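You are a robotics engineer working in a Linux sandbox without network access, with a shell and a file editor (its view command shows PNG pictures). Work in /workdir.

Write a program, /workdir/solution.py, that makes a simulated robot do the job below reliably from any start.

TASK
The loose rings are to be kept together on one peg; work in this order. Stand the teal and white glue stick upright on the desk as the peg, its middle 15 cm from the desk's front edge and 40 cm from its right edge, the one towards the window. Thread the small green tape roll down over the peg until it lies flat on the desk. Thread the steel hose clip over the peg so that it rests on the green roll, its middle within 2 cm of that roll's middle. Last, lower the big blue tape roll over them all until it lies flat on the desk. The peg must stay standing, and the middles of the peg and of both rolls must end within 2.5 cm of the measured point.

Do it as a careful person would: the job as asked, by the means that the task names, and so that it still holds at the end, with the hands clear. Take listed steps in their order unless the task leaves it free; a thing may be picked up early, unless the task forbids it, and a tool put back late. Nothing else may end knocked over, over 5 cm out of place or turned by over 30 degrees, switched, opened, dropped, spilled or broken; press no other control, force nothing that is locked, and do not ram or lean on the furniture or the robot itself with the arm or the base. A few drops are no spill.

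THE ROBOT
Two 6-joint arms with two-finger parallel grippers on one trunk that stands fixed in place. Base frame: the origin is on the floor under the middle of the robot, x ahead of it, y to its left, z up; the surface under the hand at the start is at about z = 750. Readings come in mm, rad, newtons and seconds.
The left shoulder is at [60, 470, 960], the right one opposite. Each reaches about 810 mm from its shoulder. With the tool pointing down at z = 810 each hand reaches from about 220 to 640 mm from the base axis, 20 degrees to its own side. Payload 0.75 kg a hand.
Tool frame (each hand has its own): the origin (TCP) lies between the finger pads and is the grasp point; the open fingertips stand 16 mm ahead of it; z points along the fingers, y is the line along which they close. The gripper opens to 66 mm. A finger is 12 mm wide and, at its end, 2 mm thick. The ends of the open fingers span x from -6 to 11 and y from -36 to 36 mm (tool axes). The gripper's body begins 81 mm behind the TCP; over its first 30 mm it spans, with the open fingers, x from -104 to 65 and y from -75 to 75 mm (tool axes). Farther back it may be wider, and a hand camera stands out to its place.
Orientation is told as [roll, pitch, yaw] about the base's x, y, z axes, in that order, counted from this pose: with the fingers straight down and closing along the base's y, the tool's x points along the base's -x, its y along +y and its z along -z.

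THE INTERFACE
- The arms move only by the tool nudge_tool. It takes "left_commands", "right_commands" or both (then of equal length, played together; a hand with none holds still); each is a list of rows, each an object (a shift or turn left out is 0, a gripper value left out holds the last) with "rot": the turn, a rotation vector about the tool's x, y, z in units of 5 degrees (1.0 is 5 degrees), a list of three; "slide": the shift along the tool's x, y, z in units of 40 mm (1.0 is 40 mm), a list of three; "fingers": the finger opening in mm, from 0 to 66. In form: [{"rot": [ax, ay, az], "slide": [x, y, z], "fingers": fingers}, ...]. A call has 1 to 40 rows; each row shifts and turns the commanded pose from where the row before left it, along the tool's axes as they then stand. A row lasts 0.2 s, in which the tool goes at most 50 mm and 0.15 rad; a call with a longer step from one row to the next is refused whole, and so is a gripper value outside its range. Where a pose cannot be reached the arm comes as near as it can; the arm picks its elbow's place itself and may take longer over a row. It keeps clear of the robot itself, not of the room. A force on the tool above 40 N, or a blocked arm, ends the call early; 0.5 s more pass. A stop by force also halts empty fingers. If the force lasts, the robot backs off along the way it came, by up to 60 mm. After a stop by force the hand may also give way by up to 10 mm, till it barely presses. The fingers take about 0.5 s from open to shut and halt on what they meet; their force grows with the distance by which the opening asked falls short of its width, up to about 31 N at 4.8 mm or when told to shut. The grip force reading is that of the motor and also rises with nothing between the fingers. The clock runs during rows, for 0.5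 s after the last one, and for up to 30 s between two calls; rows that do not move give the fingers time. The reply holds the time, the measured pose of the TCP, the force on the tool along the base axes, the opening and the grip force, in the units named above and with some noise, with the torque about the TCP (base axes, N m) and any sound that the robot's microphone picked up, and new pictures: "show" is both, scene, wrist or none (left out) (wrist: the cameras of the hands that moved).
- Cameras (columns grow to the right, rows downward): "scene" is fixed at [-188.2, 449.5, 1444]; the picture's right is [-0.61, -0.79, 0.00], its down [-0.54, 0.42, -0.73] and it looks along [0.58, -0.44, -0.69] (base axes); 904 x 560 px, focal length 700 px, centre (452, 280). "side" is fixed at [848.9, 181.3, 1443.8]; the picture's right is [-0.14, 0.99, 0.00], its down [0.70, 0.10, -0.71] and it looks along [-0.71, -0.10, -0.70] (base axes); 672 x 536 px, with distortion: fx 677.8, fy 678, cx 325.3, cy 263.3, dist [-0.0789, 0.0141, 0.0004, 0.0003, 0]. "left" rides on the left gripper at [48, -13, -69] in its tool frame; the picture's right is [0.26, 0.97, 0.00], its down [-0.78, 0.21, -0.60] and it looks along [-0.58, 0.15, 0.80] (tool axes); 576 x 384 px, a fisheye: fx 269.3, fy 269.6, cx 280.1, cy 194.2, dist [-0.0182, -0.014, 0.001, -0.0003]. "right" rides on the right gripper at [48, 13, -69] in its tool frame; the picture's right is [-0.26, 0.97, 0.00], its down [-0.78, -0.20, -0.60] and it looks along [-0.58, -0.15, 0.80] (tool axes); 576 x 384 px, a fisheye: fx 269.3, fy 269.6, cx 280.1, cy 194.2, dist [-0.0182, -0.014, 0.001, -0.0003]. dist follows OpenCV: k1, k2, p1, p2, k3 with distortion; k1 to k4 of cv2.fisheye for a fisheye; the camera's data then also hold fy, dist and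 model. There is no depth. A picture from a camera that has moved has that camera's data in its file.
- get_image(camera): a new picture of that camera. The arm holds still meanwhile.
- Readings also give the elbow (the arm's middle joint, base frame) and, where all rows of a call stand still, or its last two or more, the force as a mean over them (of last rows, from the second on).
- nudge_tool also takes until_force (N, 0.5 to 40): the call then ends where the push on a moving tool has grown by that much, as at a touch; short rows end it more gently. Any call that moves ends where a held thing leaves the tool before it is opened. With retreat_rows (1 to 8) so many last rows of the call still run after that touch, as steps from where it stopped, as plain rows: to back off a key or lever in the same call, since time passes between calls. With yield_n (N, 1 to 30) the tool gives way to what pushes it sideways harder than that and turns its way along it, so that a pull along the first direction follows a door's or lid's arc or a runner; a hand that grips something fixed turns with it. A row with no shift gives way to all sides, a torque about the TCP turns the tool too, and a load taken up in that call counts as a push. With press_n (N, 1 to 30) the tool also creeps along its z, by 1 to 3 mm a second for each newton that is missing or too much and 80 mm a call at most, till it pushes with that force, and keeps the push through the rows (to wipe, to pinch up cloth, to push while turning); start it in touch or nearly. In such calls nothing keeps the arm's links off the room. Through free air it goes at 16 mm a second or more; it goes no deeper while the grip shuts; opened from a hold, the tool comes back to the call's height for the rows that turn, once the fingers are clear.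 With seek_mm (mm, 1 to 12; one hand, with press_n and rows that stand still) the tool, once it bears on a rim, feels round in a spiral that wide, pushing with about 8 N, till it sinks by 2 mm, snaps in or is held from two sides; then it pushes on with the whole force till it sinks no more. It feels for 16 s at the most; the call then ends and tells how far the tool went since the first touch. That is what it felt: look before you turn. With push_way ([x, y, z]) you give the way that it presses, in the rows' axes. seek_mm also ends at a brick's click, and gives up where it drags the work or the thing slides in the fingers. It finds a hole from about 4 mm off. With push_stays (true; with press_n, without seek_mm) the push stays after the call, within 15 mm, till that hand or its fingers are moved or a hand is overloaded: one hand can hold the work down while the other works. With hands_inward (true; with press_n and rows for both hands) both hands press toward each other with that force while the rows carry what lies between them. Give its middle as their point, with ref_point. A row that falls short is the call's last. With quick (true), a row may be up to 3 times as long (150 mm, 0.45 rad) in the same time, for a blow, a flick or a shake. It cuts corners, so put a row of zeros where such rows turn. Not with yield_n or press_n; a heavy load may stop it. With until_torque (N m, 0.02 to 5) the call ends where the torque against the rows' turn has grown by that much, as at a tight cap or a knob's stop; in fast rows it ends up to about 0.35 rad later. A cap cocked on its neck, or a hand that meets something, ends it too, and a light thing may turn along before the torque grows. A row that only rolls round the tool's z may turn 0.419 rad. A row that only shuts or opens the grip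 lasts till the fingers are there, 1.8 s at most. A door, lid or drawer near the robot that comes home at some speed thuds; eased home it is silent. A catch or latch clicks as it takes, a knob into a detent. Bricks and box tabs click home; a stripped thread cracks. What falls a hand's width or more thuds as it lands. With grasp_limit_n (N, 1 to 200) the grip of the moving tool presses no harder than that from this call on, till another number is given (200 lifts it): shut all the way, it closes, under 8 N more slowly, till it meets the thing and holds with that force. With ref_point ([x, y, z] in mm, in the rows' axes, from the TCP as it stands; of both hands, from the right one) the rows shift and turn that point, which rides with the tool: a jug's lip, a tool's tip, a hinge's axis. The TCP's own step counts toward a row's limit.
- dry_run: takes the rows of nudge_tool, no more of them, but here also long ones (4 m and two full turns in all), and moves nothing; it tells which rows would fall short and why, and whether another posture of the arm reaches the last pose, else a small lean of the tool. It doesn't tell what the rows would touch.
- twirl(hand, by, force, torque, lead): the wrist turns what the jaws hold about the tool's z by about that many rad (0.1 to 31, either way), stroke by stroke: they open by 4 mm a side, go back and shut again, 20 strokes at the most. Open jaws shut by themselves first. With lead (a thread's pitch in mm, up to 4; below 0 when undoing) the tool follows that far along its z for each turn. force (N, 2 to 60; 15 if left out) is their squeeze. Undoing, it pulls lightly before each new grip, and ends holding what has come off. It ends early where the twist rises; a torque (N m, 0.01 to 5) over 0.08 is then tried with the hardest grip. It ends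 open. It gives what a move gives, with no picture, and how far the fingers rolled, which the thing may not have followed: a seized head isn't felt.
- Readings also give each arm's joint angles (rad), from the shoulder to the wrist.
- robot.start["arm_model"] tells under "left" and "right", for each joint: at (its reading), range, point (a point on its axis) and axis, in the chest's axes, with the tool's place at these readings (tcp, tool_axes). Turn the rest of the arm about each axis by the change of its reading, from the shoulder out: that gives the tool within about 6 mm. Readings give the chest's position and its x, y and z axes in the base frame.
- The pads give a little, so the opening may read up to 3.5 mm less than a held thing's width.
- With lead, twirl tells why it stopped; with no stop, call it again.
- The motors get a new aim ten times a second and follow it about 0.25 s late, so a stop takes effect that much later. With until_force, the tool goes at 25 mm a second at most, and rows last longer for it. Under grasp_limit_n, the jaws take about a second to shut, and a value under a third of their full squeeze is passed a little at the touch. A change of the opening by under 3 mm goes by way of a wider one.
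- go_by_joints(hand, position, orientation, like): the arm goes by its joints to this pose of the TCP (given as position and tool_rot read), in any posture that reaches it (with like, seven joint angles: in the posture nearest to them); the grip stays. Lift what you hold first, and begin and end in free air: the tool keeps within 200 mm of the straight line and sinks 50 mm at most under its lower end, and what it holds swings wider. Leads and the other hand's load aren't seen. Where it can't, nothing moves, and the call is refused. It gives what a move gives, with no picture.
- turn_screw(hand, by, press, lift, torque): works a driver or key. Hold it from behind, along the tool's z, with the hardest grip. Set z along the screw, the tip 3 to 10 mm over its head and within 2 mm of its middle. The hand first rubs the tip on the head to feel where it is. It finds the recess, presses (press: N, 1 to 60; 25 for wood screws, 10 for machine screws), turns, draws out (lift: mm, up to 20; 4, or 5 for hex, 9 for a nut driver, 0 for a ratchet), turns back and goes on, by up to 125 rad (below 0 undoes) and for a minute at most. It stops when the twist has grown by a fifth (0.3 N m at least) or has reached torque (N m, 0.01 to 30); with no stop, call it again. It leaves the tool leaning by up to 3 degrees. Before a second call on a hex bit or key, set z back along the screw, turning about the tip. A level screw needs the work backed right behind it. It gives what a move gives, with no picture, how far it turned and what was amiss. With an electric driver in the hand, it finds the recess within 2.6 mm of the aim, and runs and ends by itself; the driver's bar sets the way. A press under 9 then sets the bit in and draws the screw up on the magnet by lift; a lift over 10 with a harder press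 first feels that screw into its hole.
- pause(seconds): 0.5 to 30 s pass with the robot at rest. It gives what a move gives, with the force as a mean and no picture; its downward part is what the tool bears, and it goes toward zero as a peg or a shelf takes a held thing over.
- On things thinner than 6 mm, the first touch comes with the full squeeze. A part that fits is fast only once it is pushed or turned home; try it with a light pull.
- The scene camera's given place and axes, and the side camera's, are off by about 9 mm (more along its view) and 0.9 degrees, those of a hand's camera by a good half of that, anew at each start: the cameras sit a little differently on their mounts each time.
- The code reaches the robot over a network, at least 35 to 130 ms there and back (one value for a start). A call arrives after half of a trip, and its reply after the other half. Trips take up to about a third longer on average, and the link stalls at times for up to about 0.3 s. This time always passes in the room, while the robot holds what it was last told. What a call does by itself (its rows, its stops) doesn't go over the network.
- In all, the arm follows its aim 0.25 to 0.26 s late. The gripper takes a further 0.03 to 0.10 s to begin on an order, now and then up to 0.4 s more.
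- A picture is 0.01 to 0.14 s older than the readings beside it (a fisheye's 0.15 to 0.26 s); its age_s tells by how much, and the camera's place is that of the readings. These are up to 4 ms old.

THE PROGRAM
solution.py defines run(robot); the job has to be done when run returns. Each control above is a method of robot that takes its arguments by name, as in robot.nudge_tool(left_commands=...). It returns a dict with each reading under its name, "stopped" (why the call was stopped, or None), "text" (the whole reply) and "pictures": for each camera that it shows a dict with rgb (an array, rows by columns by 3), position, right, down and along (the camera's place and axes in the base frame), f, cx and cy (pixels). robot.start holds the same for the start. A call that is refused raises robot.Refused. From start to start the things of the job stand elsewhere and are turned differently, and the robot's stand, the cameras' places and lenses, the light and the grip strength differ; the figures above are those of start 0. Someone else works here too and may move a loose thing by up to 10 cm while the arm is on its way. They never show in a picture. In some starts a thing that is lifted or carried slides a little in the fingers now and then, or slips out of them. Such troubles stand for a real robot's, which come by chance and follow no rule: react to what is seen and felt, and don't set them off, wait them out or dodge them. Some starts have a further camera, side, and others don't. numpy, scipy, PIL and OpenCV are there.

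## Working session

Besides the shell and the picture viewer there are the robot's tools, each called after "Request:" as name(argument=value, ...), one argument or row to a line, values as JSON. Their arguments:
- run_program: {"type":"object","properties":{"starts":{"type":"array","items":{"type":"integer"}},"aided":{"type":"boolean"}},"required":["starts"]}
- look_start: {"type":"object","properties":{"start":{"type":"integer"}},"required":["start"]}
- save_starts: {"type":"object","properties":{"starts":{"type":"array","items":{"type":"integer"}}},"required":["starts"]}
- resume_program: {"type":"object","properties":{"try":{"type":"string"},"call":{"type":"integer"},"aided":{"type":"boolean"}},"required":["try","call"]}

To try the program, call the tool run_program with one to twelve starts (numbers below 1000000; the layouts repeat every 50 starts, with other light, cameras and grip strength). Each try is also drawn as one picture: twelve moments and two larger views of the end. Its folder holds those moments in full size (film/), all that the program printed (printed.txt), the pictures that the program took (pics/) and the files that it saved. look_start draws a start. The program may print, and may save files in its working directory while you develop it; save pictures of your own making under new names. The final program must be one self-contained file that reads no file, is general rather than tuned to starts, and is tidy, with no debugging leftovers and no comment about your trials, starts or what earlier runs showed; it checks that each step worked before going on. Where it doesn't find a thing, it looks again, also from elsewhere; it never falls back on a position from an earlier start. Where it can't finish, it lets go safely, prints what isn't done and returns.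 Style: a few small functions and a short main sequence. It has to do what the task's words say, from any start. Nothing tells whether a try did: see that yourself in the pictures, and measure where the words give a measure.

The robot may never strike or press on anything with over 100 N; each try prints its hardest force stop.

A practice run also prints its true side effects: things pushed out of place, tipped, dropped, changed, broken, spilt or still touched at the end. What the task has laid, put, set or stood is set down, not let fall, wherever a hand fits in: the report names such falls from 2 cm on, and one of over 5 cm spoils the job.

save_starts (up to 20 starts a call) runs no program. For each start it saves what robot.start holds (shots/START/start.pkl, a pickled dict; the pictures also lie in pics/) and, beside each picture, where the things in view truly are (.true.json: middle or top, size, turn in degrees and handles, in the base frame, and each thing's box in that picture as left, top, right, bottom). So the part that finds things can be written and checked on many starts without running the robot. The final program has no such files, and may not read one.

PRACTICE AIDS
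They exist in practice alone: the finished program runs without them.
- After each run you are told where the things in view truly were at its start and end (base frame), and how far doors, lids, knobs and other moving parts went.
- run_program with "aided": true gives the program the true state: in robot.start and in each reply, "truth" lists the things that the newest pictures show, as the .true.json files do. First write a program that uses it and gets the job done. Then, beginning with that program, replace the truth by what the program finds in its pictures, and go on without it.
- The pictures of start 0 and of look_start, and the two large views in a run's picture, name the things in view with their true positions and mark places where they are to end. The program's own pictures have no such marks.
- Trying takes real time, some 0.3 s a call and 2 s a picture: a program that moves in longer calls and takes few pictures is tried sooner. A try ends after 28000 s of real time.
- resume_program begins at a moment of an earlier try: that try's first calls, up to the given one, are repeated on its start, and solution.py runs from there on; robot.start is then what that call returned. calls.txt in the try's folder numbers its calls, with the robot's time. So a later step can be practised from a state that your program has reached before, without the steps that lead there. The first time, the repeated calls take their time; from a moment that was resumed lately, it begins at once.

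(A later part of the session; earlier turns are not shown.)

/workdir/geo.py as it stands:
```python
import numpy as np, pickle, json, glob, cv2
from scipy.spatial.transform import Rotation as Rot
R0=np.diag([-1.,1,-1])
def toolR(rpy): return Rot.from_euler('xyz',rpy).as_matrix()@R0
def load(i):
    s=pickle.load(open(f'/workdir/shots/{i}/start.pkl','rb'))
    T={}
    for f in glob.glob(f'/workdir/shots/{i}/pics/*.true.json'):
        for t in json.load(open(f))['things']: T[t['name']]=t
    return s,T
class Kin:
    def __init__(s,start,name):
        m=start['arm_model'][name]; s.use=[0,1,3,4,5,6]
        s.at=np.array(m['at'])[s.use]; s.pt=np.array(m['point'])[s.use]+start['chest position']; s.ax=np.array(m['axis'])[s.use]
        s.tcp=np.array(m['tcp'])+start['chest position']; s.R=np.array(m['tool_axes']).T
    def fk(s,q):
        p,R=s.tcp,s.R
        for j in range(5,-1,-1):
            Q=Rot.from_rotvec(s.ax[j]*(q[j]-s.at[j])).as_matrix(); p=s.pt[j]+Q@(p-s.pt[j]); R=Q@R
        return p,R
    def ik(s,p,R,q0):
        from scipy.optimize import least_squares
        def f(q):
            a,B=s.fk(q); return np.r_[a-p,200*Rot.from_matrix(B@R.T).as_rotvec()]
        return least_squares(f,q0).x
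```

```bash
cd /workdir; cat p1_vision.py
```

```text
"""Stand the glue stick at the measured point and thread the three rings over it.

Things are found by fitting their outlines to the pictures of the hand cameras. Every sighting
also refines the arms' joint offsets, so that hands and things share one true frame.
Lengths are in mm and angles in rad; yaws and tilts of the tool are in degrees.
"""
from collections import namedtuple
from contextlib import suppress
from itertools import cycle, product

import cv2
import numpy as np
from scipy.spatial.transform import Rotation

DESK_Z = 750.0
GOAL_FROM_CORNER = np.array([150.0, 400.0, 0.0])
FREE_DEPTH = 262.0          # the desk's free strip; equipment stands behind it
EQUIPMENT_HEIGHT = 80.0
BEAM_FRONT, BEAM_TOP = 195.0, 840.0     # the robot's own cross beam
MOST_STEPS = 24
UP = np.array([0.0, 0.0, 1.0])

# Colour mixes that are higher inside an outline than outside it (ANY: a change of any kind).
GREEN, BLUE, RED, CARD = np.array([[-.55, 1, -.45], [.45, -1, .55], [1, 0, 0], [1, -.3, -.5]])
DESK, DARK, ANY = np.array([[-.8, 0, 1], [0, 0, -1], [0, 0, 0]])
GLARE = 238                 # where a picture is brighter than this, an edge may not show

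# One finger in the tool's axes, y counted from its pad: the tip's outline and the whole wedge.
FINGER_TIP = np.array([[14.4, 12.4, -10], [9.3, .4, 16], [-.6, 0, 14.8], [-9.5, 2.4, -10]])
FINGER_WEDGE = np.array([[-1, 0, 16], [9.5, 0, 16], [9.5, 2, 16], [-1, 2, 16],
                         [-16, 0, -45], [27, 0, -45], [27, 22, -45], [-16, 22, -45],
                         [-19, 0, -81], [25, 0, -81], [25, 25, -81], [-19, 25, -81]], float)


class Trouble(Exception):
    """A step did not go as planned and may be tried again."""


class Hopeless(Exception):
    """The job cannot be finished."""


# ---------------------------------------------------------------- geometry

def unit(v):
    return v / (np.linalg.norm(v, axis=-1, keepdims=True) + 1e-12)


def turn(vector):
    return Rotation.from_rotvec(vector).as_matrix()


def rotvec(matrix):
    return Rotation.from_matrix(matrix).as_rotvec()


def apart(a, b):
    """Distance along the desk."""
    return np.linalg.norm((a - b)[..., :2], axis=-1)


def lattice(*ranges):
    return np.stack(np.meshgrid(*ranges), -1).reshape(-1, len(ranges)).astype(float)


def pose(place, axes=np.eye(3)):
    matrix = np.eye(4)
    matrix[:3, :3], matrix[:3, 3] = axes, place
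    return matrix


def carried(frame, points):
    """Points given in a frame, in the axes that the frame is given in."""
    return points @ frame[:3, :3].T + frame[:3, 3]


def within(frame, points):
    """The reverse of carried."""
    return (points - frame[:3, 3]) @ frame[:3, :3]


def shifted(frame, change):
    """A frame moved by change[:3] and turned about its own origin by change[3:], if given."""
    axes = turn(change[3:]) @ frame[:3, :3] if len(change) > 3 else frame[:3, :3]
    return pose(frame[:3, 3] + change[:3], axes)


def difference(to, start):
    """The change that shifted needs to make one frame of the other."""
    return np.r_[to[:3, 3] - start[:3, 3], rotvec(to[:3, :3] @ start[:3, :3].T)]


def twists(points, axes, place):
    """How a frame at a place shifts and turns for each rad about each of some axes."""
    return np.vstack([np.cross(axes, place - points).T, axes.T])


# ---------------------------------------------------------------- things

# How a thing is held: the finger openings on it, before and after, the height of the pinch over the
# thing's foot and its distance from the axis, and the leans of the tool, best first.
Hold = namedtuple("Hold", "width before after height radius leans")


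class Shape:
    """Something with an outline to fit, whose equal parts each have to be borne out by a picture.

    Thin ones show as a bright line instead of an edge; the tolerance is in pixels.
    """
    patches, parts, thin, tolerance = (), 1, False, 2.5
    frame, known, placed = None, False, False

    @property
    def foot(self):
        return self.frame[:3, 3]

    @property
    def upright(self):
        return self.frame[2, 2] > 0.9


class Desk(Shape):
    """The desk's slab. Its frame lies in the top front right corner, with x to the back."""
    name, parts, tolerance, thickness = "desk", 2, 10, 24

    def outline(self, eye):
        """The front and the right edge; seen from beyond an edge, the slab ends at its underside."""
        front, right = np.linspace([10], [900], 90), np.linspace([10], [250], 90)
        points = np.vstack([front * [0, 1, 0], right * [1, 0, 0]])
        ahead = np.vstack([(front + .1) * [0, 1, 0], (right - .1) * [1, 0, 0]])
        drop = np.repeat(eye[..., :2, None] < 0, 90, -2) * UP * self.thickness
        return points - drop, ahead - drop, np.tile(DESK, (len(points), 1))


class Fingers(Shape):
    """The two fingertips at an opening, in the tool's frame."""

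    def __init__(self, opening):
        self.tip = FINGER_TIP + [0, opening / 2, 0]

    def outline(self, eye):
        lines = [(np.linspace(a, b, count + 4)[2:-2] * [1, side, 1], side * unit(a - b) * [1, side, 1])
                 for a, b, count in zip(self.tip, self.tip[1:], (24, 10, 24)) for side in (1, -1)]
        points = np.vstack([line for line, _ in lines])
        return points, np.vstack([line + way / 10 for line, way in lines]), np.tile(DARK, (len(points), 1))


class Thing(Shape):
    """A round thing. Its frame lies in the middle of its foot, with z along its axis.

    contours: (kind, radius, heights, number of points, colour mix);
    patches: (radius, height, colour mix, least value of that mix per unit of brightness).
    """
    yaws = range(0, 360, 10)

    def outline(self, eye):
        """Contour points in the thing's frame, points just ahead of them, and their mixes."""
        eye = eye[..., None, :]
        bearing = np.arctan2(eye[..., 1], eye[..., 0])
        lines, mixes = [], []
        for kind, radius, heights, count, mix in self.contours:
            t = (np.arange(count) + .5) / count + np.reshape([0, 1e-3], (2,) + (1,) * bearing.ndim)
            graze = np.arccos(radius / np.maximum(np.hypot(eye[..., 0], eye[..., 1]), radius))
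            near, far = graze * (1 - 2 * t), -graze - 2 * (np.pi - graze) * t
            above = eye[..., 2] > heights[0]
            angle = {"top": np.where(above, far, -near), "bottom": np.where(above, near, -far),
                     "band": near, "circle": -2 * np.pi * t,
                     "sides": np.where(t < .5, -graze, graze)}[kind] + bearing
            z = heights[0] + (heights[-1] - heights[0]) * (1 - abs(1 - 2 * t)) + 0 * angle
            lines.append(np.stack([radius * np.cos(angle), radius * np.sin(angle), z], -1))
            mixes.append(np.tile(mix, (count, 1)))
        return *np.concatenate(lines, -2), np.vstack(mixes)

    def hides(self, points, eye):
        """Which points this thing hides from the eye."""
        sight = unit(eye - points)
        nearest = ((carried(self.frame, UP * self.height / 2) - points) * sight).sum(1)
        steps = np.maximum(nearest[:, None] + np.arange(-60, 61, 2.5), 3)
        local = within(self.frame, points[:, None] + sight[:, None] * steps[..., None])
        radius = np.hypot(local[..., 0], local[..., 1])
        return ((radius > self.hole - 1) & (radius < self.radius + 1)
                & (abs(local[..., 2] - self.height / 2) < self.height / 2 + 1)).any(1)

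    def clearance(self, points):
        local = within(self.frame, points)
        return np.maximum(np.hypot(local[..., 0], local[..., 1]) - self.radius,
                          abs(local[..., 2] - self.height / 2) - self.height / 2).min(-1)


class Peg(Thing):
    """The glue stick, with its teal cap on top. It is held otherwise when it lies on its side."""
    name, radius, hole, height = "glue stick", 12.5, 0, 97
    contours = [("bottom", 12.6, [0], 8, ANY), ("sides", 12.45, [3, 56], 28, ANY), ("sides", 12.1, [60, 90], 16, ANY),
                ("band", 12.1, [57.8], 12, -RED), ("top", 11.65, [94.5], 10, ANY)]
    patches = [(5, 25, [1, 0, -1], -.4), (5, 78, [-1, 1, 0], .15), (5, 78, [0, 1, -1], -.26)]

    @property
    def hold(self):
        if self.frame is None or self.upright:
            return Hold(24.2, 66, 55, 72, 0, (15, 25, 5, 35))
        return Hold(24.2, 42, 42, 66, 0, (45, -45, 55, -55, 35, -35, 65, -65, 25, -25, 90, -90, 75, -75, 110, -110))


class Clip(Thing):
    """The hose clip. Its frame's x points at the screw housing, which the fingers must miss."""
    name, radius, hole, height = "hose clip", 21.2, 20, 11
    contours, thin = [("circle", 20.6, [10], 48, RED)], True
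    hold, yaws = Hold(42, 62, 56, 10, 0, (15, 5, 25, -5)), [*range(-30, 31, 10), *range(150, 211, 10)]

    def clearance(self, points):
        return np.minimum(super().clearance(points), super().clearance(points - 8 * self.frame[:3, 0]))

    def find_housing(self, view, others):
        """Turn the frame to where the picture is greyer just outside the band than farther out."""
        angles = np.radians(np.arange(0, 360, 5))
        rays = np.c_[np.cos(angles), np.sin(angles), 0 * angles]
        points = self.foot + 10 * UP + np.array([25 * rays, 37 * rays])
        pixels = view.project(points)
        colours = view.sample(pixels)
        inner, outer = colours.min(-1) / (colours.max(-1) + 10)
        steel = (inner - outer) * view.shows(pixels[0])
        for other in others:
            steel[other.hides(points[0], view.eye)] = 0
        smooth = sum(np.roll(steel, k) for k in range(-4, 5)) / 9
        if smooth.max() > .2 and rays[smooth.argmax()] @ self.frame[:3, 0] < .96:
            self.frame = pose(self.foot, turn(UP * angles[smooth.argmax()]))


class Roll(Thing):
    """A roll of tape on a card core."""

    def __init__(self):
        self.contours = [("bottom", self.radius, [0], 24, self.mix), ("top", self.radius, [self.height], 24, self.mix),
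                         ("sides", self.radius, [2, self.height - 2], 6, self.mix),
                         ("circle", self.core, [self.height], 36, CARD), ("band", self.hole, [self.height], 12, -RED)]
        self.patches = [((self.radius + self.core) / 2, self.height, self.mix, self.tint)]


class GreenRoll(Roll):
    """Held across its whole width."""
    name, radius, core, hole, height = "green tape roll", 30.5, 20.6, 16.7, 18.75
    mix, tint, hold = GREEN, .2, Hold(61, 66, 66, 13, 0, (20, 10, 30, 0))


class BlueRoll(Roll):
    """Held by its wall, with one finger inside."""
    name, radius, core, hole, height = "blue tape roll", 56, 41.5, 37.5, 24.9
    mix, tint, hold = BLUE, .03, Hold(18.5, 40, 25, 21, 46.8, (25, 20, 30, 15))


# ---------------------------------------------------------------- pictures

class View:
    """A picture of a hand's fisheye camera, with the camera's frame."""

    def __init__(self, picture, frame):
        self.rgb, self.frame = picture["rgb"].astype(np.float32), frame
        self.focus = np.array([picture["f"], picture["fy"]])
        self.centre = np.array([picture["cx"], picture["cy"]]) - .5
        self.lens = np.r_[picture["dist"][::-1], 1]
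        self.clear = np.zeros(self.rgb.shape[:2], np.float32)
        cv2.circle(self.clear, tuple(int(c) for c in self.centre), int(self.focus[0]), 1, -1)
        self.clear[[0, 1, 2, -3, -2, -1]] = 0
        self.glare = cv2.erode(self.rgb.min(2), np.ones((3, 3)))

    @property
    def eye(self):
        return self.frame[:3, 3]

    def project(self, points):
        local = within(self.frame, points)
        angle = np.arctan2(np.linalg.norm(local[..., :2], axis=-1, keepdims=True), local[..., 2:])
        angle = np.minimum(angle, 1.5)
        return unit(local[..., :2]) * angle * np.polyval(self.lens, angle ** 2) * self.focus + self.centre

    def sample(self, pixels, image=None):
        image = self.rgb if image is None else image
        flat = np.resize(pixels.astype(np.float32), (pixels.size // 2048 + 1, 1024, 2))
        values = cv2.remap(image, flat, None, cv2.INTER_LINEAR, borderMode=cv2.BORDER_REPLICATE)
        return values.reshape(-1, *image.shape[2:])[:pixels.size // 2].reshape(pixels.shape[:-1] + image.shape[2:])

    def shows(self, pixels):
        return self.sample(pixels, self.clear) > .99

    def blank(self, corners):
        """Leave out of account what a convex body covers."""
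        edges = np.linspace(corners[:, None], corners[None], 8).reshape(-1, 3)
        cv2.fillConvexPoly(self.clear, cv2.convexHull(self.project(edges).astype(np.int32)), 0)

    def across(self, points, ahead):
        """The pixels of a contour and its outward normals there."""
        pixels = self.project(points)
        return pixels, unit((self.project(ahead) - pixels)[..., ::-1] * [1, -1])

    def contrast(self, pixels, normals, mixes, thin, gap=1.0):
        """How strongly the picture shows an edge, or a thin bright line, at these pixels."""
        if thin:
            change = self.sample(pixels) - (self.sample(pixels - 2.5 * normals)
                                            + self.sample(pixels + 2.5 * normals)) / 2
        else:
            change = self.sample(pixels - gap * normals) - self.sample(pixels + gap * normals)
        return np.where(mixes.any(-1), (change * mixes).sum(-1), np.linalg.norm(change, axis=-1) * .7)

    def edges(self, pixels, normals, mixes, thin, reach):
        """The offset and the weight of the best edge within reach of each pixel."""
        offsets = np.arange(-reach - .5, reach + .6, .5)
        along = pixels[:, None] + normals[:, None] * offsets[:, None]
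        strength = self.contrast(along, normals[:, None], mixes[:, None], thin)
        best = (strength * np.exp(-.5 * (offsets / (reach + 1)) ** 2))[:, 1:-1].argmax(1) + 1
        before, peak, after = (strength[np.arange(len(best)), best + k] for k in (-1, 0, 1))
        fine = np.clip((before - after) / np.minimum(before - 2 * peak + after, -1e-6), -1, 1) / 4
        return offsets[best] + fine, np.minimum(peak / 20, 1) * (peak > 5) * (peak > np.maximum(before, after) - 1)


def fit_outline(view, thing, frame, spread, others=()):
    """Fit a thing's frame to the picture, near a guess that is known to within a covariance.

    Gives the frame, its covariance, the share of each part that is in view, and the least share of
    that which lies on an edge.
    """
    root, amounts = np.linalg.cholesky(spread), np.zeros(6)
    for reach in np.geomspace(2.5 * thing.tolerance, 2, 5).round():
        now = shifted(frame, root @ amounts)
        local, ahead, mixes = thing.outline(within(now, view.eye))
        pixels, normals = view.across(carried(now, local), carried(now, ahead))
        visible = view.shows(pixels) & normals.any(1)
        for other in others:
            visible &= ~other.hides(carried(now, local), view.eye)
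        offsets, weights = view.edges(pixels, normals, mixes, thing.thin, reach)
        moved = [view.project(carried(shifted(frame, root @ (amounts + e)), local)) for e in np.eye(6) * 1e-3]
        slopes = ((moved - pixels) * normals).sum(-1).T * 1e3
        step = np.zeros(6)
        for scale in np.geomspace(reach, max(reach / 4, .7), 6):
            trust = visible * weights / (1 + ((slopes @ step - offsets) / scale) ** 2) ** 2
            information = slopes.T @ (slopes * trust[:, None]) + np.eye(6)
            step = np.linalg.solve(information, slopes.T @ (trust * offsets) - amounts)
        amounts += step
    allowed = np.maximum(1, 150 / np.linalg.norm(carried(now, local) - view.eye, axis=1))
    matched = visible & (weights > 0) & (abs(slopes @ step - offsets) < allowed)
    visible &= matched | (view.sample(pixels, view.glare) < GLARE)
    visible, matched = visible.reshape(thing.parts, -1), matched.reshape(thing.parts, -1)
    share = min((matched.sum(1) + 1) / (visible.sum(1) + 1))
    return shifted(frame, root @ amounts), root @ np.linalg.inv(information) @ root.T, visible.mean(1), share


def with_colours(view, thing, feet, axes):
    """Those of these places where the picture shows the thing's colours."""
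    circle = np.exp(2j * np.pi * np.arange(8) / 8)
    for radius, height, mix, least in thing.patches:
        spots = np.c_[radius * circle.real, radius * circle.imag, [height] * 8] @ axes.T
        pixels = view.project(feet[:, None] + spots)
        colours, shown = view.sample(pixels), view.shows(pixels)
        agreeing = ((colours @ mix > least * colours.mean(-1)) & shown).sum(1)
        feet = feet[agreeing >= np.maximum(.6 * shown.sum(1), 2)]
    return feet


def best_place(view, thing, feet, axes):
    """The frame at one of these places whose outline the picture bears out best, and its score."""
    feet = with_colours(view, thing, feet, axes)
    scores = [np.zeros(1)]
    for batch in np.array_split(feet, len(feet) // 2000 + 1):
        local, ahead, mixes = thing.outline((view.eye - batch) @ axes)
        pixels, normals = view.across(*(batch[:, None] + p[..., ::2, :] @ axes.T for p in (local, ahead)))
        shown = view.shows(pixels) & normals.any(-1)
        strength = np.tanh(view.contrast(pixels, normals, mixes[::2], thing.thin, thing.tolerance) / 25)
        sums, counts = np.sum(np.split(np.array([strength * shown, shown]), thing.parts, -1), -1).swapaxes(0, 1)
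        scores.append((sums / (counts + 10)).min(0))
    scores = np.concatenate(scores)
    return (pose(feet[scores.argmax() - 1], axes) if scores.argmax() else None), scores.max()
```

```bash
cd /workdir; cat p2_arm.py p3_world.py
```

```text
# ---------------------------------------------------------------- arms

JOINTS = [0, 1, 3, 4, 5, 6]
SLACK = np.array([4.5, 37, 13, 4, 5, 4]) * 1e-3    # a joint's aim moves this far before it turns back
NEGLIGIBLE = np.array([1, 2, 2, 3, 3, 6]) * 1e-3
TRAVEL_Z = DESK_Z + 150


def tool_frame(place, yaw, lean=0):
    """The tool pointing down, leaning its fingertips ahead in the direction of its yaw."""
    return pose(place, Rotation.from_euler("ZY", [yaw, 180 - lean], degrees=True).as_matrix())


def stand_off(tool):
    """The frame at the height of travel from which the camera has a good view of where the tool is to be."""
    rise, ahead = max(TRAVEL_Z - tool[2, 3], 0), tool[:3, 2] * [1, 1, 0]
    return shifted(tool, rise * (UP - ahead * (tool[2, 0] < 0)))


def gripper_points(opening):
    """Points on the fingers, the gripper, its camera and the wrist, in the tool's axes."""
    finger = np.vstack([*np.linspace(FINGER_WEDGE[:4], FINGER_WEDGE[4:8], 9),
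                        *np.linspace(FINGER_WEDGE[4:8], FINGER_WEDGE[8:], 4)]) + [0, opening / 2, 0]
    return np.vstack([finger, finger * [1, -1, 1],
                      lattice(range(-24, 25, 12), range(-75, 76, 15), [-81]),
                      lattice([38, 50, 62], range(-24, 25, 12), [-58]),
                      lattice([*range(-104, -30, 15), 65], [-20, 0, 20], [-100]),
                      lattice([-45, 45], [-35, 35], [-150, -220])])


class Hand:
    """An arm with its gripper and camera. Its joints truly stand at angles + offsets."""

    def __init__(self, robot, side):
        self.robot, self.side = robot, side
        model, chest = robot.start["arm_model"][side], np.array(robot.start["chest position"])
        self.zero, self.axes, self.points = (np.array(model[key])[JOINTS] for key in ("at", "axis", "point"))
        self.points += chest
        self.tool = pose(chest + model["tcp"], turn(rotvec(np.transpose(model["tool_axes"]))))
        camera = robot.start["pictures"][side]
        axes = np.transpose([camera[key] for key in ("right", "down", "along")])
        self.mount = np.linalg.solve(self.tool, pose(camera["position"], turn(rotvec(axes))))
        self.offsets, self.calibrated = np.zeros(6), False
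        self.load = self.grip = None
        self.read(robot.start)
        self.aim, self.way = self.angles, np.zeros(6)

    @property
    def frame(self):
        return self.chain(self.angles + self.offsets)[0]

    def chain(self, angles):
        """The tool's frame at these joint angles, with the points and axes of the joints."""
        link, points, axes = np.eye(4), [], []
        spins = turn(unit(self.axes) * (angles - self.zero)[:, None])
        for point, axis, spin in zip(self.points, self.axes, spins):
            points.append(carried(link, point))
            axes.append(link[:3, :3] @ axis)
            link = link @ pose(point - spin @ point, spin)
        return link @ self.tool, np.array(points), np.array(axes)

    def solve(self, target, angles):
        """The joint angles for a frame, from angles near them."""
        for _ in range(12):
            frame, points, axes = self.chain(angles)
            step = np.linalg.solve(twists(points, axes, frame[:3, 3]), difference(target, frame))
            angles = angles + step / max(1, abs(step).max() / .3)
            if abs(step).max() < 1e-4:
                return angles
        raise Trouble(f"the {self.side} arm cannot reach a pose")

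    def strain(self, frame):
        """How awkward a frame is for the arm, there and on the way to it; infinite if out of reach."""
        strains = []
        for shift in (0, UP * max(TRAVEL_Z - frame[2, 3], 0), stand_off(frame)[:3, 3] - frame[:3, 3]):
            arm = carried(frame, within(self.tool, self.points[4])) + shift - self.points[1]
            reach, out = np.linalg.norm(arm), unit(arm * [1, 1, 0])
            if not 230 < reach < 582:
                return np.inf
            droop = np.arccos(reach / 606) - np.arcsin(arm[2] / reach)
            bend = -frame[:3, 2] @ (UP * np.cos(droop) + out * np.sin(droop))
            yaw = np.arccos(np.clip(frame[:3, 1] @ np.cross(UP, out), -1, 1))
            if bend < .3 or yaw > 2.2:
                return np.inf
            strains.append(np.exp((reach - 580) / 20) + np.exp((.3 - bend) / .12) + .25 * yaw ** 2)
        return max(strains)

    def read(self, reply):
        self.angles = np.array(reply[f"{self.side}_joint angles"])[JOINTS]
        self.opening = reply[f"{self.side}_grip_width"]
        return reply

    def play(self, rows):
        reply = self.read(self.robot.nudge_tool(**{f"{self.side}_commands": rows}))
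        if reply["stopped"]:
            self.aim, self.way = self.angles, np.zeros(6)
        if self.load and self.opening < self.load.hold.width - 7:
            thing, self.load.frame, self.load = self.load, None, None
            raise Trouble(f"the {thing.name} slipped out of the fingers")
        if reply["stopped"]:
            raise Trouble(f"the {self.side} arm was stopped: {reply['stopped']}")

    def glide(self, target, pace=20):
        """One straight move at pace mm a row, taking up the slack of each joint that turns back."""
        start, angles, aims, way = self.frame, self.angles, [self.aim], self.way
        change = difference(target, start)
        count = int(max(np.linalg.norm(change[:3]) / pace, np.linalg.norm(change[3:]) / .08)) + 2
        for k in range(1, count + 1):
            step = self.solve(shifted(start, change * k / count), angles + self.offsets) - self.offsets - angles
            reversal = np.where(abs(step) * count > NEGLIGIBLE, np.sign(step) - way, 0)
            aims.append(aims[-1] + step + reversal * SLACK / 2)
            angles, way = angles + step, way + reversal
        frames = [self.chain(aim)[0] for aim in aims]
        steps = [np.linalg.solve(a, b) for a, b in zip(frames, frames[1:])]
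        rows = [{"slide": list(step[:3, 3] / 40), "rot": list(np.degrees(rotvec(step[:3, :3])) / 5)} for step in steps]
        self.aim, self.way = aims[-1], way
        for first in range(0, count, 40):
            self.play(rows[first:first + 40])
        return difference(self.frame, target)[:3]

    def move(self, target, tolerance=1.2):
        """Go slowly to a frame and correct until the readings agree; give up where something is in the way."""
        push = 0
        for _ in range(4):
            error = self.glide(target, 8)
            push += max(error[2] - 1, 0)
            if push > 14:
                raise Trouble(f"something is in the {self.side} hand's way")
            if np.hypot(*error[:2]) < tolerance and abs(error[2]) < 2.5:
                break

    def rise(self):
        for _ in range(3):
            if self.frame[2, 3] < TRAVEL_Z - 6:
                self.glide(shifted(self.frame, UP * (TRAVEL_Z - self.frame[2, 3])), 10)

    def travel(self, target):
        """Go over all things to a frame, or to the place above it."""
        self.rise()
        self.glide(shifted(target, UP * max(TRAVEL_Z - target[2, 3], 0)))

    def fingers(self, opening):
        self.play([{"fingers": opening}])

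    def view(self):
        """A new picture, without what the fingers cover. Calibrates the camera's mount on them once."""
        rows = {f"{self.side}_commands": [{"slide": [0, 0, 0]}]}
        view = View(self.read(self.robot.nudge_tool(**rows, show="wrist"))["pictures"][self.side], self.mount)
        if not self.calibrated:
            self.calibrate(view)
        for side in (1, -1):
            wedge = (FINGER_WEDGE + [0, self.opening / 2, 0]) * [1, side, 1]
            view.blank(wedge[:8])
            view.blank(wedge[4:])
        view.frame = self.frame @ self.mount
        return view

    def calibrate(self, view):
        fingers, across = Fingers(self.opening), np.arange(-16, 16.1, 1.25)
        guess, _ = best_place(view, fingers, lattice(across, across, across[::2]) @ self.mount[:3, :3].T, np.eye(3))
        frame, _, _, matched = fit_outline(view, fingers, guess, np.diag([5, 5, 5, .008, .008, .008]) ** 2)
        if matched > .85:
            self.calibrated, self.mount = True, np.linalg.solve(frame, self.mount)
            view.frame = self.mount


# ---------------------------------------------------------------- what is known

OFFSET_SPREAD = [.02, .02, .02, .05, .05, .05]
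SIGHT_NOISE = [.5, .5, .5, .008, .008, .008]
SIGHT_RANGE = 340

# Where the hands look for things: the distances from the desk's front and right edge, and the yaw.
POSTS = [(110, 300, 80), (110, 380, 0), (70, 580, -20), (110, 740, -40), (70, 780, -20), (110, 580, -40),
         (190, 820, 60), (110, 660, 0), (70, 540, 60), (150, 900, 40), (30, 420, 0), (150, 260, 40),
         (70, 220, 20), (110, 180, -20), (30, 140, 80)]


def lying(heading):
    """The axes of a thing that lies on its side and points that way."""
    return tool_frame(0, heading, 90)[:3, :3]


class World:
    """The desk, the things and the arms' joint offsets, with one covariance for them all."""

    def __init__(self, robot):
        self.hands = self.left, self.right = Hand(robot, "left"), Hand(robot, "right")
        self.things = self.peg, self.green, self.clip, self.blue = Peg(), GreenRoll(), Clip(), BlueRoll()
        self.desk, self.posts = Desk(), cycle(POSTS)
        self.tried = []     # the tool's frames in which a grip has lately come to nothing
        owners = [*self.hands, self.desk, *self.things]
        self.slots = {owner: slice(6 * k, 6 * k + 6) for k, owner in enumerate(owners)}
        self.covariance = np.zeros((6 * len(owners),) * 2)
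        self.looked_at = {hand: hand.angles for hand in self.hands}
        for hand in self.hands:
            self.loosen(hand, OFFSET_SPREAD)

    @property
    def goal(self):
        return carried(self.desk.frame, GOAL_FROM_CORNER)

    def others(self, thing):
        return [other for other in self.things if other is not thing and other.frame is not None]

    def loosen(self, owner, spread):
        self.covariance[self.slots[owner], self.slots[owner]] += np.diag(np.square(spread))

    def put(self, thing, frame, doubt):
        """Forget where a thing was; it is now at a frame, give or take a doubt along the desk."""
        thing.frame = frame
        self.covariance[self.slots[thing]] = self.covariance[:, self.slots[thing]] = 0
        self.loosen(thing, [doubt, doubt, .3, .003, .003, .02 if thing.upright else .1])

    def sight(self, hand, view, thing, strict=False):
        """Fit a thing where it is believed to be, and learn from that; strict is for a mere guess.

        True if it is there, False if it plainly is not, None if the picture does not tell.
        """
        _, points, axes = hand.chain(hand.angles + hand.offsets)
        slopes = np.zeros((6, len(self.covariance)))
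        slopes[:, self.slots[thing]], slopes[:, self.slots[hand]] = np.eye(6), -twists(points, axes, thing.foot)
        ray = np.r_[thing.foot - view.eye, 0, 0, 0] * .008
        spread = slopes @ self.covariance @ slopes.T + np.diag(SIGHT_NOISE) ** 2 + np.outer(ray, ray)
        frame, left, visible, matched = fit_outline(view, thing, thing.frame, spread, self.others(thing))
        visible, least_visible, least_matched = (min(visible), .3, .7) if strict else (max(visible), .15, .6)
        if visible < least_visible or matched < (least_matched if visible > .35 else .75):
            return False if visible > .5 and matched < .3 else None
        gain = self.covariance @ slopes.T @ np.linalg.inv(spread)
        change = gain @ difference(frame, thing.frame)
        self.covariance -= gain @ (spread - left) @ gain.T
        for owner, slot in self.slots.items():
            if owner in self.hands:
                owner.offsets = owner.offsets + change[slot]
            elif owner.frame is not None:
                owner.frame = shifted(owner.frame, change[slot])
        view.frame = hand.frame @ hand.mount
        if thing is self.clip and visible > .8 and thing.foot[2] < DESK_Z + 5:
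            thing.find_housing(view, self.others(thing))
        return True

    def follow(self, hand, view):
        """See how the held thing now sits in the fingers, in which it may have slid."""
        thing, axes = hand.load, hand.frame[:3, :3]
        thing.frame = hand.frame @ hand.grip
        slides = lattice(range(-14, 15), [0], range(-14, 15)) @ axes.T
        slid, _ = best_place(view, thing, thing.foot + slides, thing.frame[:3, :3])
        root, least = np.kron(np.eye(2), axes) * [3, 1, 3, .02, .04, .02], .45
        for guess in [thing.frame] + [slid] * (slid is not None):
            frame, _, visible, matched = fit_outline(view, thing, guess, root @ root.T, self.others(thing))
            if max(visible) > .2 and matched > least:
                thing.frame, hand.grip, least = frame, np.linalg.solve(hand.frame, frame), matched + .1

    def places(self, view, thing):
        """Where a thing might stand in a picture: on the desk, beside the others or nested with them."""
        reach = np.arange(-SIGHT_RANGE, SIGHT_RANGE, 8 if thing is self.desk else 2)
        feet = lattice(reach, reach, [DESK_Z]) + view.eye * [1, 1, 0]
        feet = feet[np.linalg.norm(feet - view.eye, axis=1) < SIGHT_RANGE]
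        if thing is self.desk:
            return feet
        depth, along, _ = within(self.desk.frame, feet).T
        feet = feet[(depth > 0) & (depth + thing.radius < FREE_DEPTH + 20) & (along > 0)
                    & (unit(feet - view.eye) @ view.frame[:3, 2] > .5)
                    & (apart(feet, view.eye) > 35 * (thing is self.peg))]
        for other in self.others(thing):
            feet = feet[(apart(feet, other.foot) > other.radius + thing.radius - 8)
                        | (apart(feet, other.foot) < 11) & other.placed | (other is self.clip)]
            if (thing, other) == (self.clip, self.green):
                feet[apart(feet, other.foot) < 11, 2] += other.height
        return feet

    def search(self, hand, view, thing):
        """Look for a thing anywhere in the picture; a peg that was lost may also lie on its side."""
        feet = self.places(view, thing)
        guesses = [best_place(view, thing, feet, np.eye(3))]
        if thing is self.peg and thing.known:
            guesses += [best_place(view, thing, feet + UP * thing.radius, lying(way)) for way in range(0, 360, 6)]
        frame, score = max(guesses, key=lambda guess: guess[1])
        if score < .3:
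            return False
        before = thing.frame, self.covariance.copy()
        self.put(thing, frame, 25)
        if not self.sight(hand, view, thing, strict=True):
            thing.frame, self.covariance = before
            return False
        if thing is self.green and self.clip in self.others(thing) and apart(self.clip.foot, thing.foot) < 25:
            self.clip.frame = None      # the roll's core can pass for the clip
        thing.known = True
        return True

    def look(self, hand, *wanted):
        """Take a picture and give the things seen in it. Wanted ones and those that have gone are searched for."""
        view, seen, wanted = hand.view(), [], list(wanted)
        if not hand.calibrated:
            return seen
        self.loosen(hand, .001 + .006 * abs(hand.angles - self.looked_at[hand]))
        self.looked_at[hand] = hand.angles
        if hand.load:
            self.follow(hand, view)
        if self.desk.frame is not None and self.sight(hand, view, self.desk):
            seen.append(self.desk)
        for thing in self.others(hand.load):
            self.loosen(thing, [.2, .2, 0, 0, 0, 0])
            there = self.sight(hand, view, thing) if np.linalg.norm(thing.foot - view.eye) < SIGHT_RANGE else None
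            if there:
                seen.append(thing)
            elif there is False:
                thing.frame = None
                wanted += [thing] * (thing not in wanted)
        return seen + [thing for thing in wanted if thing not in seen and self.search(hand, view, thing)]
```

```bash
cd /workdir; cat p4_job.py; cat build.sh; cat mkfault.py
```

```text
# ---------------------------------------------------------------- looking around

PARKED = {"left": tool_frame([300, 380, 980], -20), "right": tool_frame([300, -380, 980], 20)}
# From where the right hand looks for the desk's corner: x, y, yaw and lean.
CORNER_POSTS = [(300, -400, 90, -25), (320, -400, 60, -25), (340, -420, 100, -20), (300, -460, 90, 0),
                (340, -520, 100, 0), (340, -330, 80, -25)]


def park(hand):
    if apart(hand.frame[:3, 3], PARKED[hand.side][:3, 3]) > 40:
        hand.travel(PARKED[hand.side])


def visit(world, hand, frame, opening=66):
    """Send an empty hand to a frame, with the other one out of its way."""
    park(world.left if hand is world.right else world.right)
    hand.travel(frame)
    if abs(hand.opening - opening) > 2:
        hand.fingers(opening)


def find_desk(world):
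    """Find the desk's corner, facing away from the window's glare, and confirm it from another post."""
    for x, y, yaw, lean in CORNER_POSTS * 2:
        visit(world, world.right, tool_frame([x, y, TRAVEL_Z + 20], yaw, lean))
        if world.desk.frame is not None and world.desk in world.look(world.right):
            return
        world.desk.frame = None
        world.look(world.right, world.desk)
    raise Hopeless("the desk's corner was not found")


def find_things(world):
    """Look from one post after the other till no thing is missing."""
    for tries_left in range(2 * len(POSTS), -1, -1):
        missing = [thing for thing in (world.blue, world.green, world.peg, world.clip) if thing.frame is None]
        if not missing:
            return
        if not tries_left:
            raise Hopeless(f"the {missing[0].name} was not found")
        depth, along, yaw = next(world.posts)
        hand = world.right if along < 480 else world.left
        visit(world, hand, tool_frame(carried(world.desk.frame, np.array([depth, along, TRAVEL_Z - DESK_Z])), yaw))
        world.look(hand, *missing)


def confirm(world, hand, tool, thing):
    """Look at a thing that the hand has left at the tool's frame, from other sides too if need be."""
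    for yaw in np.radians([0, 30, -30, 60, -60]):
        turned = shifted(tool, np.r_[0, 0, 0, UP * yaw])
        if yaw == 0 or hand.strain(turned) < np.inf:
            hand.travel(stand_off(turned))
            if thing in world.look(hand, thing):
                return
    thing.frame = None
    raise Trouble(f"the {thing.name} is not where it was put")


# ---------------------------------------------------------------- planning

PINCH = np.array([4.0, 0.0, 10.0])      # the middle of the pads' contact, in the tool's axes

# A way to move a thing: the hand, the tool's frames for taking it and for setting it down, and its new frame.
Way = namedtuple("Way", "hand take give target")


def grips(thing):
    """The tool's frames on a thing, in the thing's frame, each with a cost."""
    hold = thing.hold
    for rank, lean in enumerate(hold.leans):
        for side in {hold.radius, -hold.radius}:
            yield rank * .15, tool_frame([0, side, hold.height], 0, lean) @ pose(-PINCH)


def best_turn(world, hand, thing, frame, grip, opening, yaws=Thing.yaws):
    """Turn a grip round a thing at a frame; gives the least cost, by room and reach, and the tool's frame."""
    tools = np.array([frame @ pose(0, turn(UP * np.radians(yaw))) @ grip for yaw in yaws])
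    points = np.array([carried(tool, gripper_points(opening)) for tool in tools])
    depth, _, height = within(world.desk.frame, points).T
    room = np.array([np.maximum(FREE_DEPTH - depth, height - EQUIPMENT_HEIGHT).min(0),
                     np.maximum(points[..., 0] - BEAM_FRONT, points[..., 2] - BEAM_TOP).min(1),
                     *(other.clearance(points) for other in world.others(thing))])
    costs = np.where((room > 0) & (points[..., 2].min(1) > DESK_Z), 3 * np.exp(-abs(room) / 7), np.inf).sum(0)
    costs += [hand.strain(tool) for tool in tools]
    return costs.min(), tools[costs.argmin()]


def plan(world, hands, thing, targets):
    """The best way to bring a thing to the first of these frames that a hand can bring it to, if any."""
    takes = []
    for hand, (cost, grip) in product(hands, grips(thing)):
        to_take, take = best_turn(world, hand, thing, thing.frame, grip, thing.hold.before, thing.yaws)
        failures = sum(np.linalg.norm(difference(take, tried) * [1, 1, 1, 150, 150, 150]) < 20 for tried in world.tried)
        if to_take < np.inf:
            takes.append((cost + to_take + failures, hand, grip, take))
    for target in targets:
        best, least = None, np.inf
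        for cost, hand, grip, take in takes:
            to_give, give = best_turn(world, hand, thing, target, grip, thing.hold.width)
            cost += to_give + .1 * hand.strain(shifted(take, difference(give, take) / 2))
            if cost < least:
                best, least = Way(hand, take, give, target), cost
        if best:
            return best
    return None


def free_spots(world, thing, hands):
    """Empty places on the desk for a thing, the roomiest and easiest to reach for these hands first."""
    places = lattice(np.arange(thing.radius + 20, FREE_DEPTH - thing.radius - 20, 15), range(100, 900, 15), [0])
    spots = carried(world.desk.frame, places)
    room = apart(spots, world.goal) - (world.green if thing in (world.peg, world.blue) else world.blue).radius
    for other in world.others(thing):
        room = np.minimum(room, other.clearance(spots[:, None]))
    room -= thing.radius
    reach = np.max([apart(spots, hand.points[1]) for hand in hands], 0)
    order = np.argsort(3 * np.exp(-room / 15) + np.exp((reach - 620) / 30) + 4 * np.exp(-places[:, 0] / 30))
    return spots[order[room[order] > 10]][:80:8]


def stopovers(world, thing):
    """Frames in which to leave a thing for the time being; a lying peg may have to be turned round first."""
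    spots = free_spots(world, thing, world.hands)
    yield from (pose(spot) for spot in spots)
    if not thing.upright:
        for heading, spot in product((180, 150, 110, 280, 250, 70), spots):
            target = pose(spot + UP * thing.radius, lying(heading)) @ pose(-UP * thing.height / 2)
            axis = carried(target, np.linspace(0, thing.height)[:, None] * UP)
            room = min(within(world.desk.frame, axis)[:, 0].min() - 40,
                       *(other.clearance(axis) for other in world.others(thing)))
            if room > thing.radius + 10 and target[:3, 2] @ thing.frame[:3, 2] < .95:
                yield target


# ---------------------------------------------------------------- handling

def pick(world, hand, thing, tool):
    """Come down on a thing with open fingers, looking at each step, grip it and lift it."""
    planned, grip = thing.frame, np.linalg.solve(thing.frame, tool)
    world.tried.append(tool)
    visit(world, hand, stand_off(tool), thing.hold.before)
    for height in (120, 70, 40, 22, 0, None):
        if thing not in world.look(hand, thing):
            thing.frame = None
            raise Trouble(f"the {thing.name} is not where it was")
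        moved = difference(thing.frame, planned)
        if np.linalg.norm(moved[:3]) > 12 or np.linalg.norm(moved[3:]) > .35:
            raise Trouble(f"the {thing.name} lies otherwise than planned")
        if height == 120:
            hand.travel(thing.frame @ grip)
        elif height is not None:
            hand.move(shifted(thing.frame @ grip, UP * height), 1.2 + height / 40)
    grip = np.linalg.solve(hand.frame, thing.frame)
    grip[1, 3] = np.sign(grip[1, 3]) * thing.hold.radius
    hand.fingers(0)
    if not -5 < hand.opening - thing.hold.width < 3:
        hand.fingers(thing.hold.before)
        raise Trouble(f"the fingers missed the {thing.name}")
    hand.load, hand.grip, thing.placed = thing, grip, False
    world.tried.clear()
    world.look(hand)
    hand.rise()


def level(hand, tool, target):
    """A frame near the tool's that has the held thing's foot and axis where a target's are."""
    axes = turn(np.cross((tool @ hand.grip)[:3, 2], target[:3, 2])) @ tool[:3, :3]
    return pose(target[:3, 3] - axes @ hand.grip[:3, 3], axes)


def lower(world, hand, tool, target):
    """Lower the held thing, looking at each step, till it bears on its target."""
    thing = hand.load
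    for height in DESK_Z + np.array([106, 88, 60, 38, 24, 10]):
        if target()[2, 3] + 4 < height < (hand.frame @ hand.grip)[2, 3]:
            world.look(hand)
            hand.move(level(hand, tool, shifted(target(), UP * (height - target()[2, 3]))))
    world.look(hand)
    for _ in range(3):
        if hand.glide(level(hand, tool, shifted(target(), -2.5 * UP)), 4)[2] < 3.5:
            break
    world.look(hand)
    if thing.foot[2] > target()[2, 3] + 3.5 or thing.frame[:3, 2] @ target()[:3, 2] < np.cos(.12):
        raise Trouble(f"the {thing.name} does not come to rest")


def place(world, hand, tool, target):
    """Carry the held thing to a target, set it down, let go and see that it stays."""
    thing = hand.load
    hand.travel(tool)
    lower(world, hand, tool, target)
    resting = level(hand, hand.frame, target()) @ hand.grip
    resting[:2, 3] = thing.foot[:2]
    world.put(thing, resting, 2)
    hand.load = None
    hand.fingers(thing.hold.after)
    world.look(hand)
    confirm(world, hand, tool, thing)


def set_aside(world, hand):
    """Put the held thing down on a free spot."""
    thing, grip = hand.load, np.linalg.inv(hand.grip)
    hand.rise()
    for spot in free_spots(world, thing, [hand]):
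        cost, tool = best_turn(world, hand, thing, pose(spot), grip, thing.hold.width)
        if cost < np.inf:
            return place(world, hand, tool, lambda: pose(spot))
    raise Hopeless(f"there is no room for the {thing.name}")


# ---------------------------------------------------------------- the job

def seat_of(world, thing):
    """The frame where a thing belongs."""
    if thing is world.peg:
        return pose(world.goal)
    if thing is world.blue:
        return pose(world.green.foot)
    return pose(world.peg.foot + UP * world.green.height * (thing is world.clip))


def things_left(world):
    """The things that are still to be seated, in the task's order."""
    for index, thing in enumerate(world.things):
        if not thing.placed or thing.frame is None or not thing.upright \
                or np.linalg.norm(thing.foot - seat_of(world, thing)[:3, 3]) > 12:
            return world.things[index:]
    return ()


def advance(world, thing, *later):
    """Bring a thing to its seat, or else clear the way or bring it within the right hand's reach."""
    def seat():
        if things_left(world)[0] is not thing:
            raise Trouble(f"the {things_left(world)[0].name} has left its place")
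        return seat_of(world, thing)

    in_way = [ring for ring in later if apart(ring.foot, world.goal) < ring.radius + max(thing.radius, 25) + 10]
    way = None if in_way else plan(world, [world.right], thing, [seat()])
    if way:
        pick(world, way.hand, thing, way.take)
        place(world, way.hand, way.give, seat)
        thing.placed = True
        return
    thing = in_way[-1] if in_way else thing
    way = plan(world, world.hands, thing, stopovers(world, thing))
    if not way:
        thing.frame = None
        raise Trouble(f"no hand can move the {thing.name} from where it seems to be")
    pick(world, way.hand, thing, way.take)
    place(world, way.hand, way.give, lambda: way.target)


def work(world, refused):
    """Take step after step from the state that things are in, till all are seated."""
    for _ in range(MOST_STEPS):
        try:
            for hand in world.hands:
                if hand.load:
                    set_aside(world, hand)
            if world.desk.frame is None:
                find_desk(world)
            find_things(world)
            if not things_left(world):
                return
            advance(world, *things_left(world))
        except (Trouble, refused) as trouble:
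            print(f"Trying again: {trouble}.")
    raise Hopeless("too many steps went wrong")


def withdraw(world, refused):
    """Put down what is still held and take the hands away."""
    for hand in world.hands:
        with suppress(Trouble, Hopeless, refused):
            if hand.load:
                set_aside(world, hand)
        with suppress(Trouble, refused):
            if hand.load:
                hand.move(shifted(hand.frame, UP * (DESK_Z - (hand.frame @ hand.grip)[2, 3])))
        with suppress(Trouble, refused):
            if hand.load:
                opening, hand.load = hand.load.hold.after, None
                hand.fingers(opening)
            park(hand)


def run(robot):
    world = World(robot)
    try:
        work(world, robot.Refused)
    except (Hopeless, np.linalg.LinAlgError) as reason:
        print(f"Giving up: {reason}.")
    withdraw(world, robot.Refused)
    left = [thing.name for thing in things_left(world)]
    print(f"Not in place: {', '.join(left)}." if left else "The peg stands with all three rings on it.")
#!/bin/sh
cd /workdir
cat p1_vision.py p2_arm.py p3_world.py p4_job.py > final.py
cat final.py spy.py > core.py
if [ "$1" = dev ]; then cat core.py shim.py > solution.py; else cp final.py solution.py; fi
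python3 -m py_compile solution.py
"""mkfault.py layout:mode ... appends practice-only fault injection to the dev solution.py"""
import sys
from geo import load
table={}
for a in sys.argv[1:]:
    i,m=a.split(':'); table[tuple(load(int(i)%50)[1]['glue stick']['centre'][:2])]=m
open('solution.py','a').write('''
# practice-only fault injection, to exercise the recovery
_table=%r
_place=place; _done=[]; _mode=[]; _find=find_desk
def find_desk(world):
    c=np.array(SPY.truth['glue stick']['centre'][:2]); _mode.append(_table[min(_table,key=lambda k:np.hypot(*(c-k)))]); _find(world)
def place(world,hand,tool,target):
    name,off=_mode[0][0],float(_mode[0][1:] or 0); thing={'p':world.peg,'g':world.green,'c':world.clip,'b':world.blue}[name]
    if hand.load is thing and not _done and (name=='p' or apart(target()[:3,3],world.goal)<25):
        _done.append(1); rng=np.random.default_rng(int(abs(hand.frame[0,3]*1000))); say('== FAULT drop',_mode)
        if name=='p':
            a=rng.uniform(0,6.28); f=rng.uniform(.2,.8)
            hand.glide(shifted(hand.frame,np.r_[difference(tool,hand.frame)[:2]*f,-30,.3*np.cos(a),.3*np.sin(a),0]))
        else:
            hand.travel(shifted(tool,unit(difference(hand.frame,tool)[:3]*[1,1,0])*off))
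        hand.fingers(66 if name!='b' else 30); hand.fingers(0)
    return _place(world,hand,tool,target)
'''%table)
```

```bash
cd /workdir; ls; ls runs 2>/dev/null | tail -30; cat res.py; cat seg.sh
```

```text
__pycache__
build.sh
core.py
dims.py
fault.py
final.py
fing.pkl
fing.py
fing2.pkl
fing2.py
fits.pkl
geo.py
grips.py
joff.py
lib.py
mkfault.py
mont.py
old
ov.py
ovs.py
p1_vision.py
p2_arm.py
p3_world.py
p4_job.py
pics
poses.pkl
replay.py
res.py
runs
seg.sh
shim.py
shots
slides.py
slips.py
solids.py
solution.py
spy.py
start0
summ.py
t_cal.py
t_cal2.py
t_cams.py
t_cposts.py
t_desk.py
t_desk2.py
t_follow.py
t_house.py
t_house2.py
t_lag.py
t_lag2.py
t_lag3.py
t_lying.py
t_margin.py
t_mask.py
t_mount.py
t_plan.py
t_posts.py
t_sep.py
t_sep2.py
t_slab.py
t_world.py
tmp
trk.py
x_exp.py
018_start9
019_start21
020_start25
021_start26
021_start27
021_start28
021_start29
021_start30
021_start31
021_start32
021_start33
021_start34
021_start35
022_start33
025_start32
026_start36
026_start37
026_start38
026_start39
026_start50
026_start67
026_start71
026_start75
026_start79
026_start83
027_start26
027_start30
027_start37
027_start9
028_start30
"""Compact summary of dev runs."""
import sys,re,pickle,glob,numpy as np
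np.set_printoptions(precision=1,suppress=True,linewidth=200)
for run in sorted(sum([glob.glob('runs/%s*'%a) for a in sys.argv[1:]],[]),key=lambda r:(r[5:8],int(r.split('start')[1]))):
    try: L=open(run+'/out.txt').read().split('\n'); log=pickle.load(open(run+'/log.pkl','rb'))
    except Exception as e: print(run,'no log'); continue
    T={}
    for _,_,r in log: T.update({t['name']:t for t in r.get('truth',[])})
    seq=[]; look=0
    for l in L:
        if l.startswith('look'): look=int(l.split()[1])
        if l.startswith('== pick'): w=l.split(); seq.append(w[2][0].upper()+':'+w[3][:2]+'@%d'%(look+1))
        if l.startswith('PRINT') or l.startswith('!!!') or 'Traceback' in l: seq.append('[%d %s]'%(look,l.replace('PRINT the ','')[:60]))
    s=''
    if 'teal desk front strip' in T:
        g=np.array(T['teal desk front strip']['top'][:2])+[15,-470]
        s=' '.join('%s%s'%(n[:4],np.array(T[n]['centre'][:2])-g) for n in ('glue stick','insulating tape','masking tape') if n in T)
    print(run[5:],'t=%.0f'%log[-1][2]['time_s'],s,'\n    ',' '.join(seq))
#!/bin/sh
# seg.sh RUN first last : log lines of looks first..last
awk -v a=$2 -v b=$3 '/^look /{n=$2} n>=a&&n<=b' runs/$1/out.txt | sed 's/| offsets.*//; s/^ *//; s/  */ /g' | cut -c1-${4:-200}
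```

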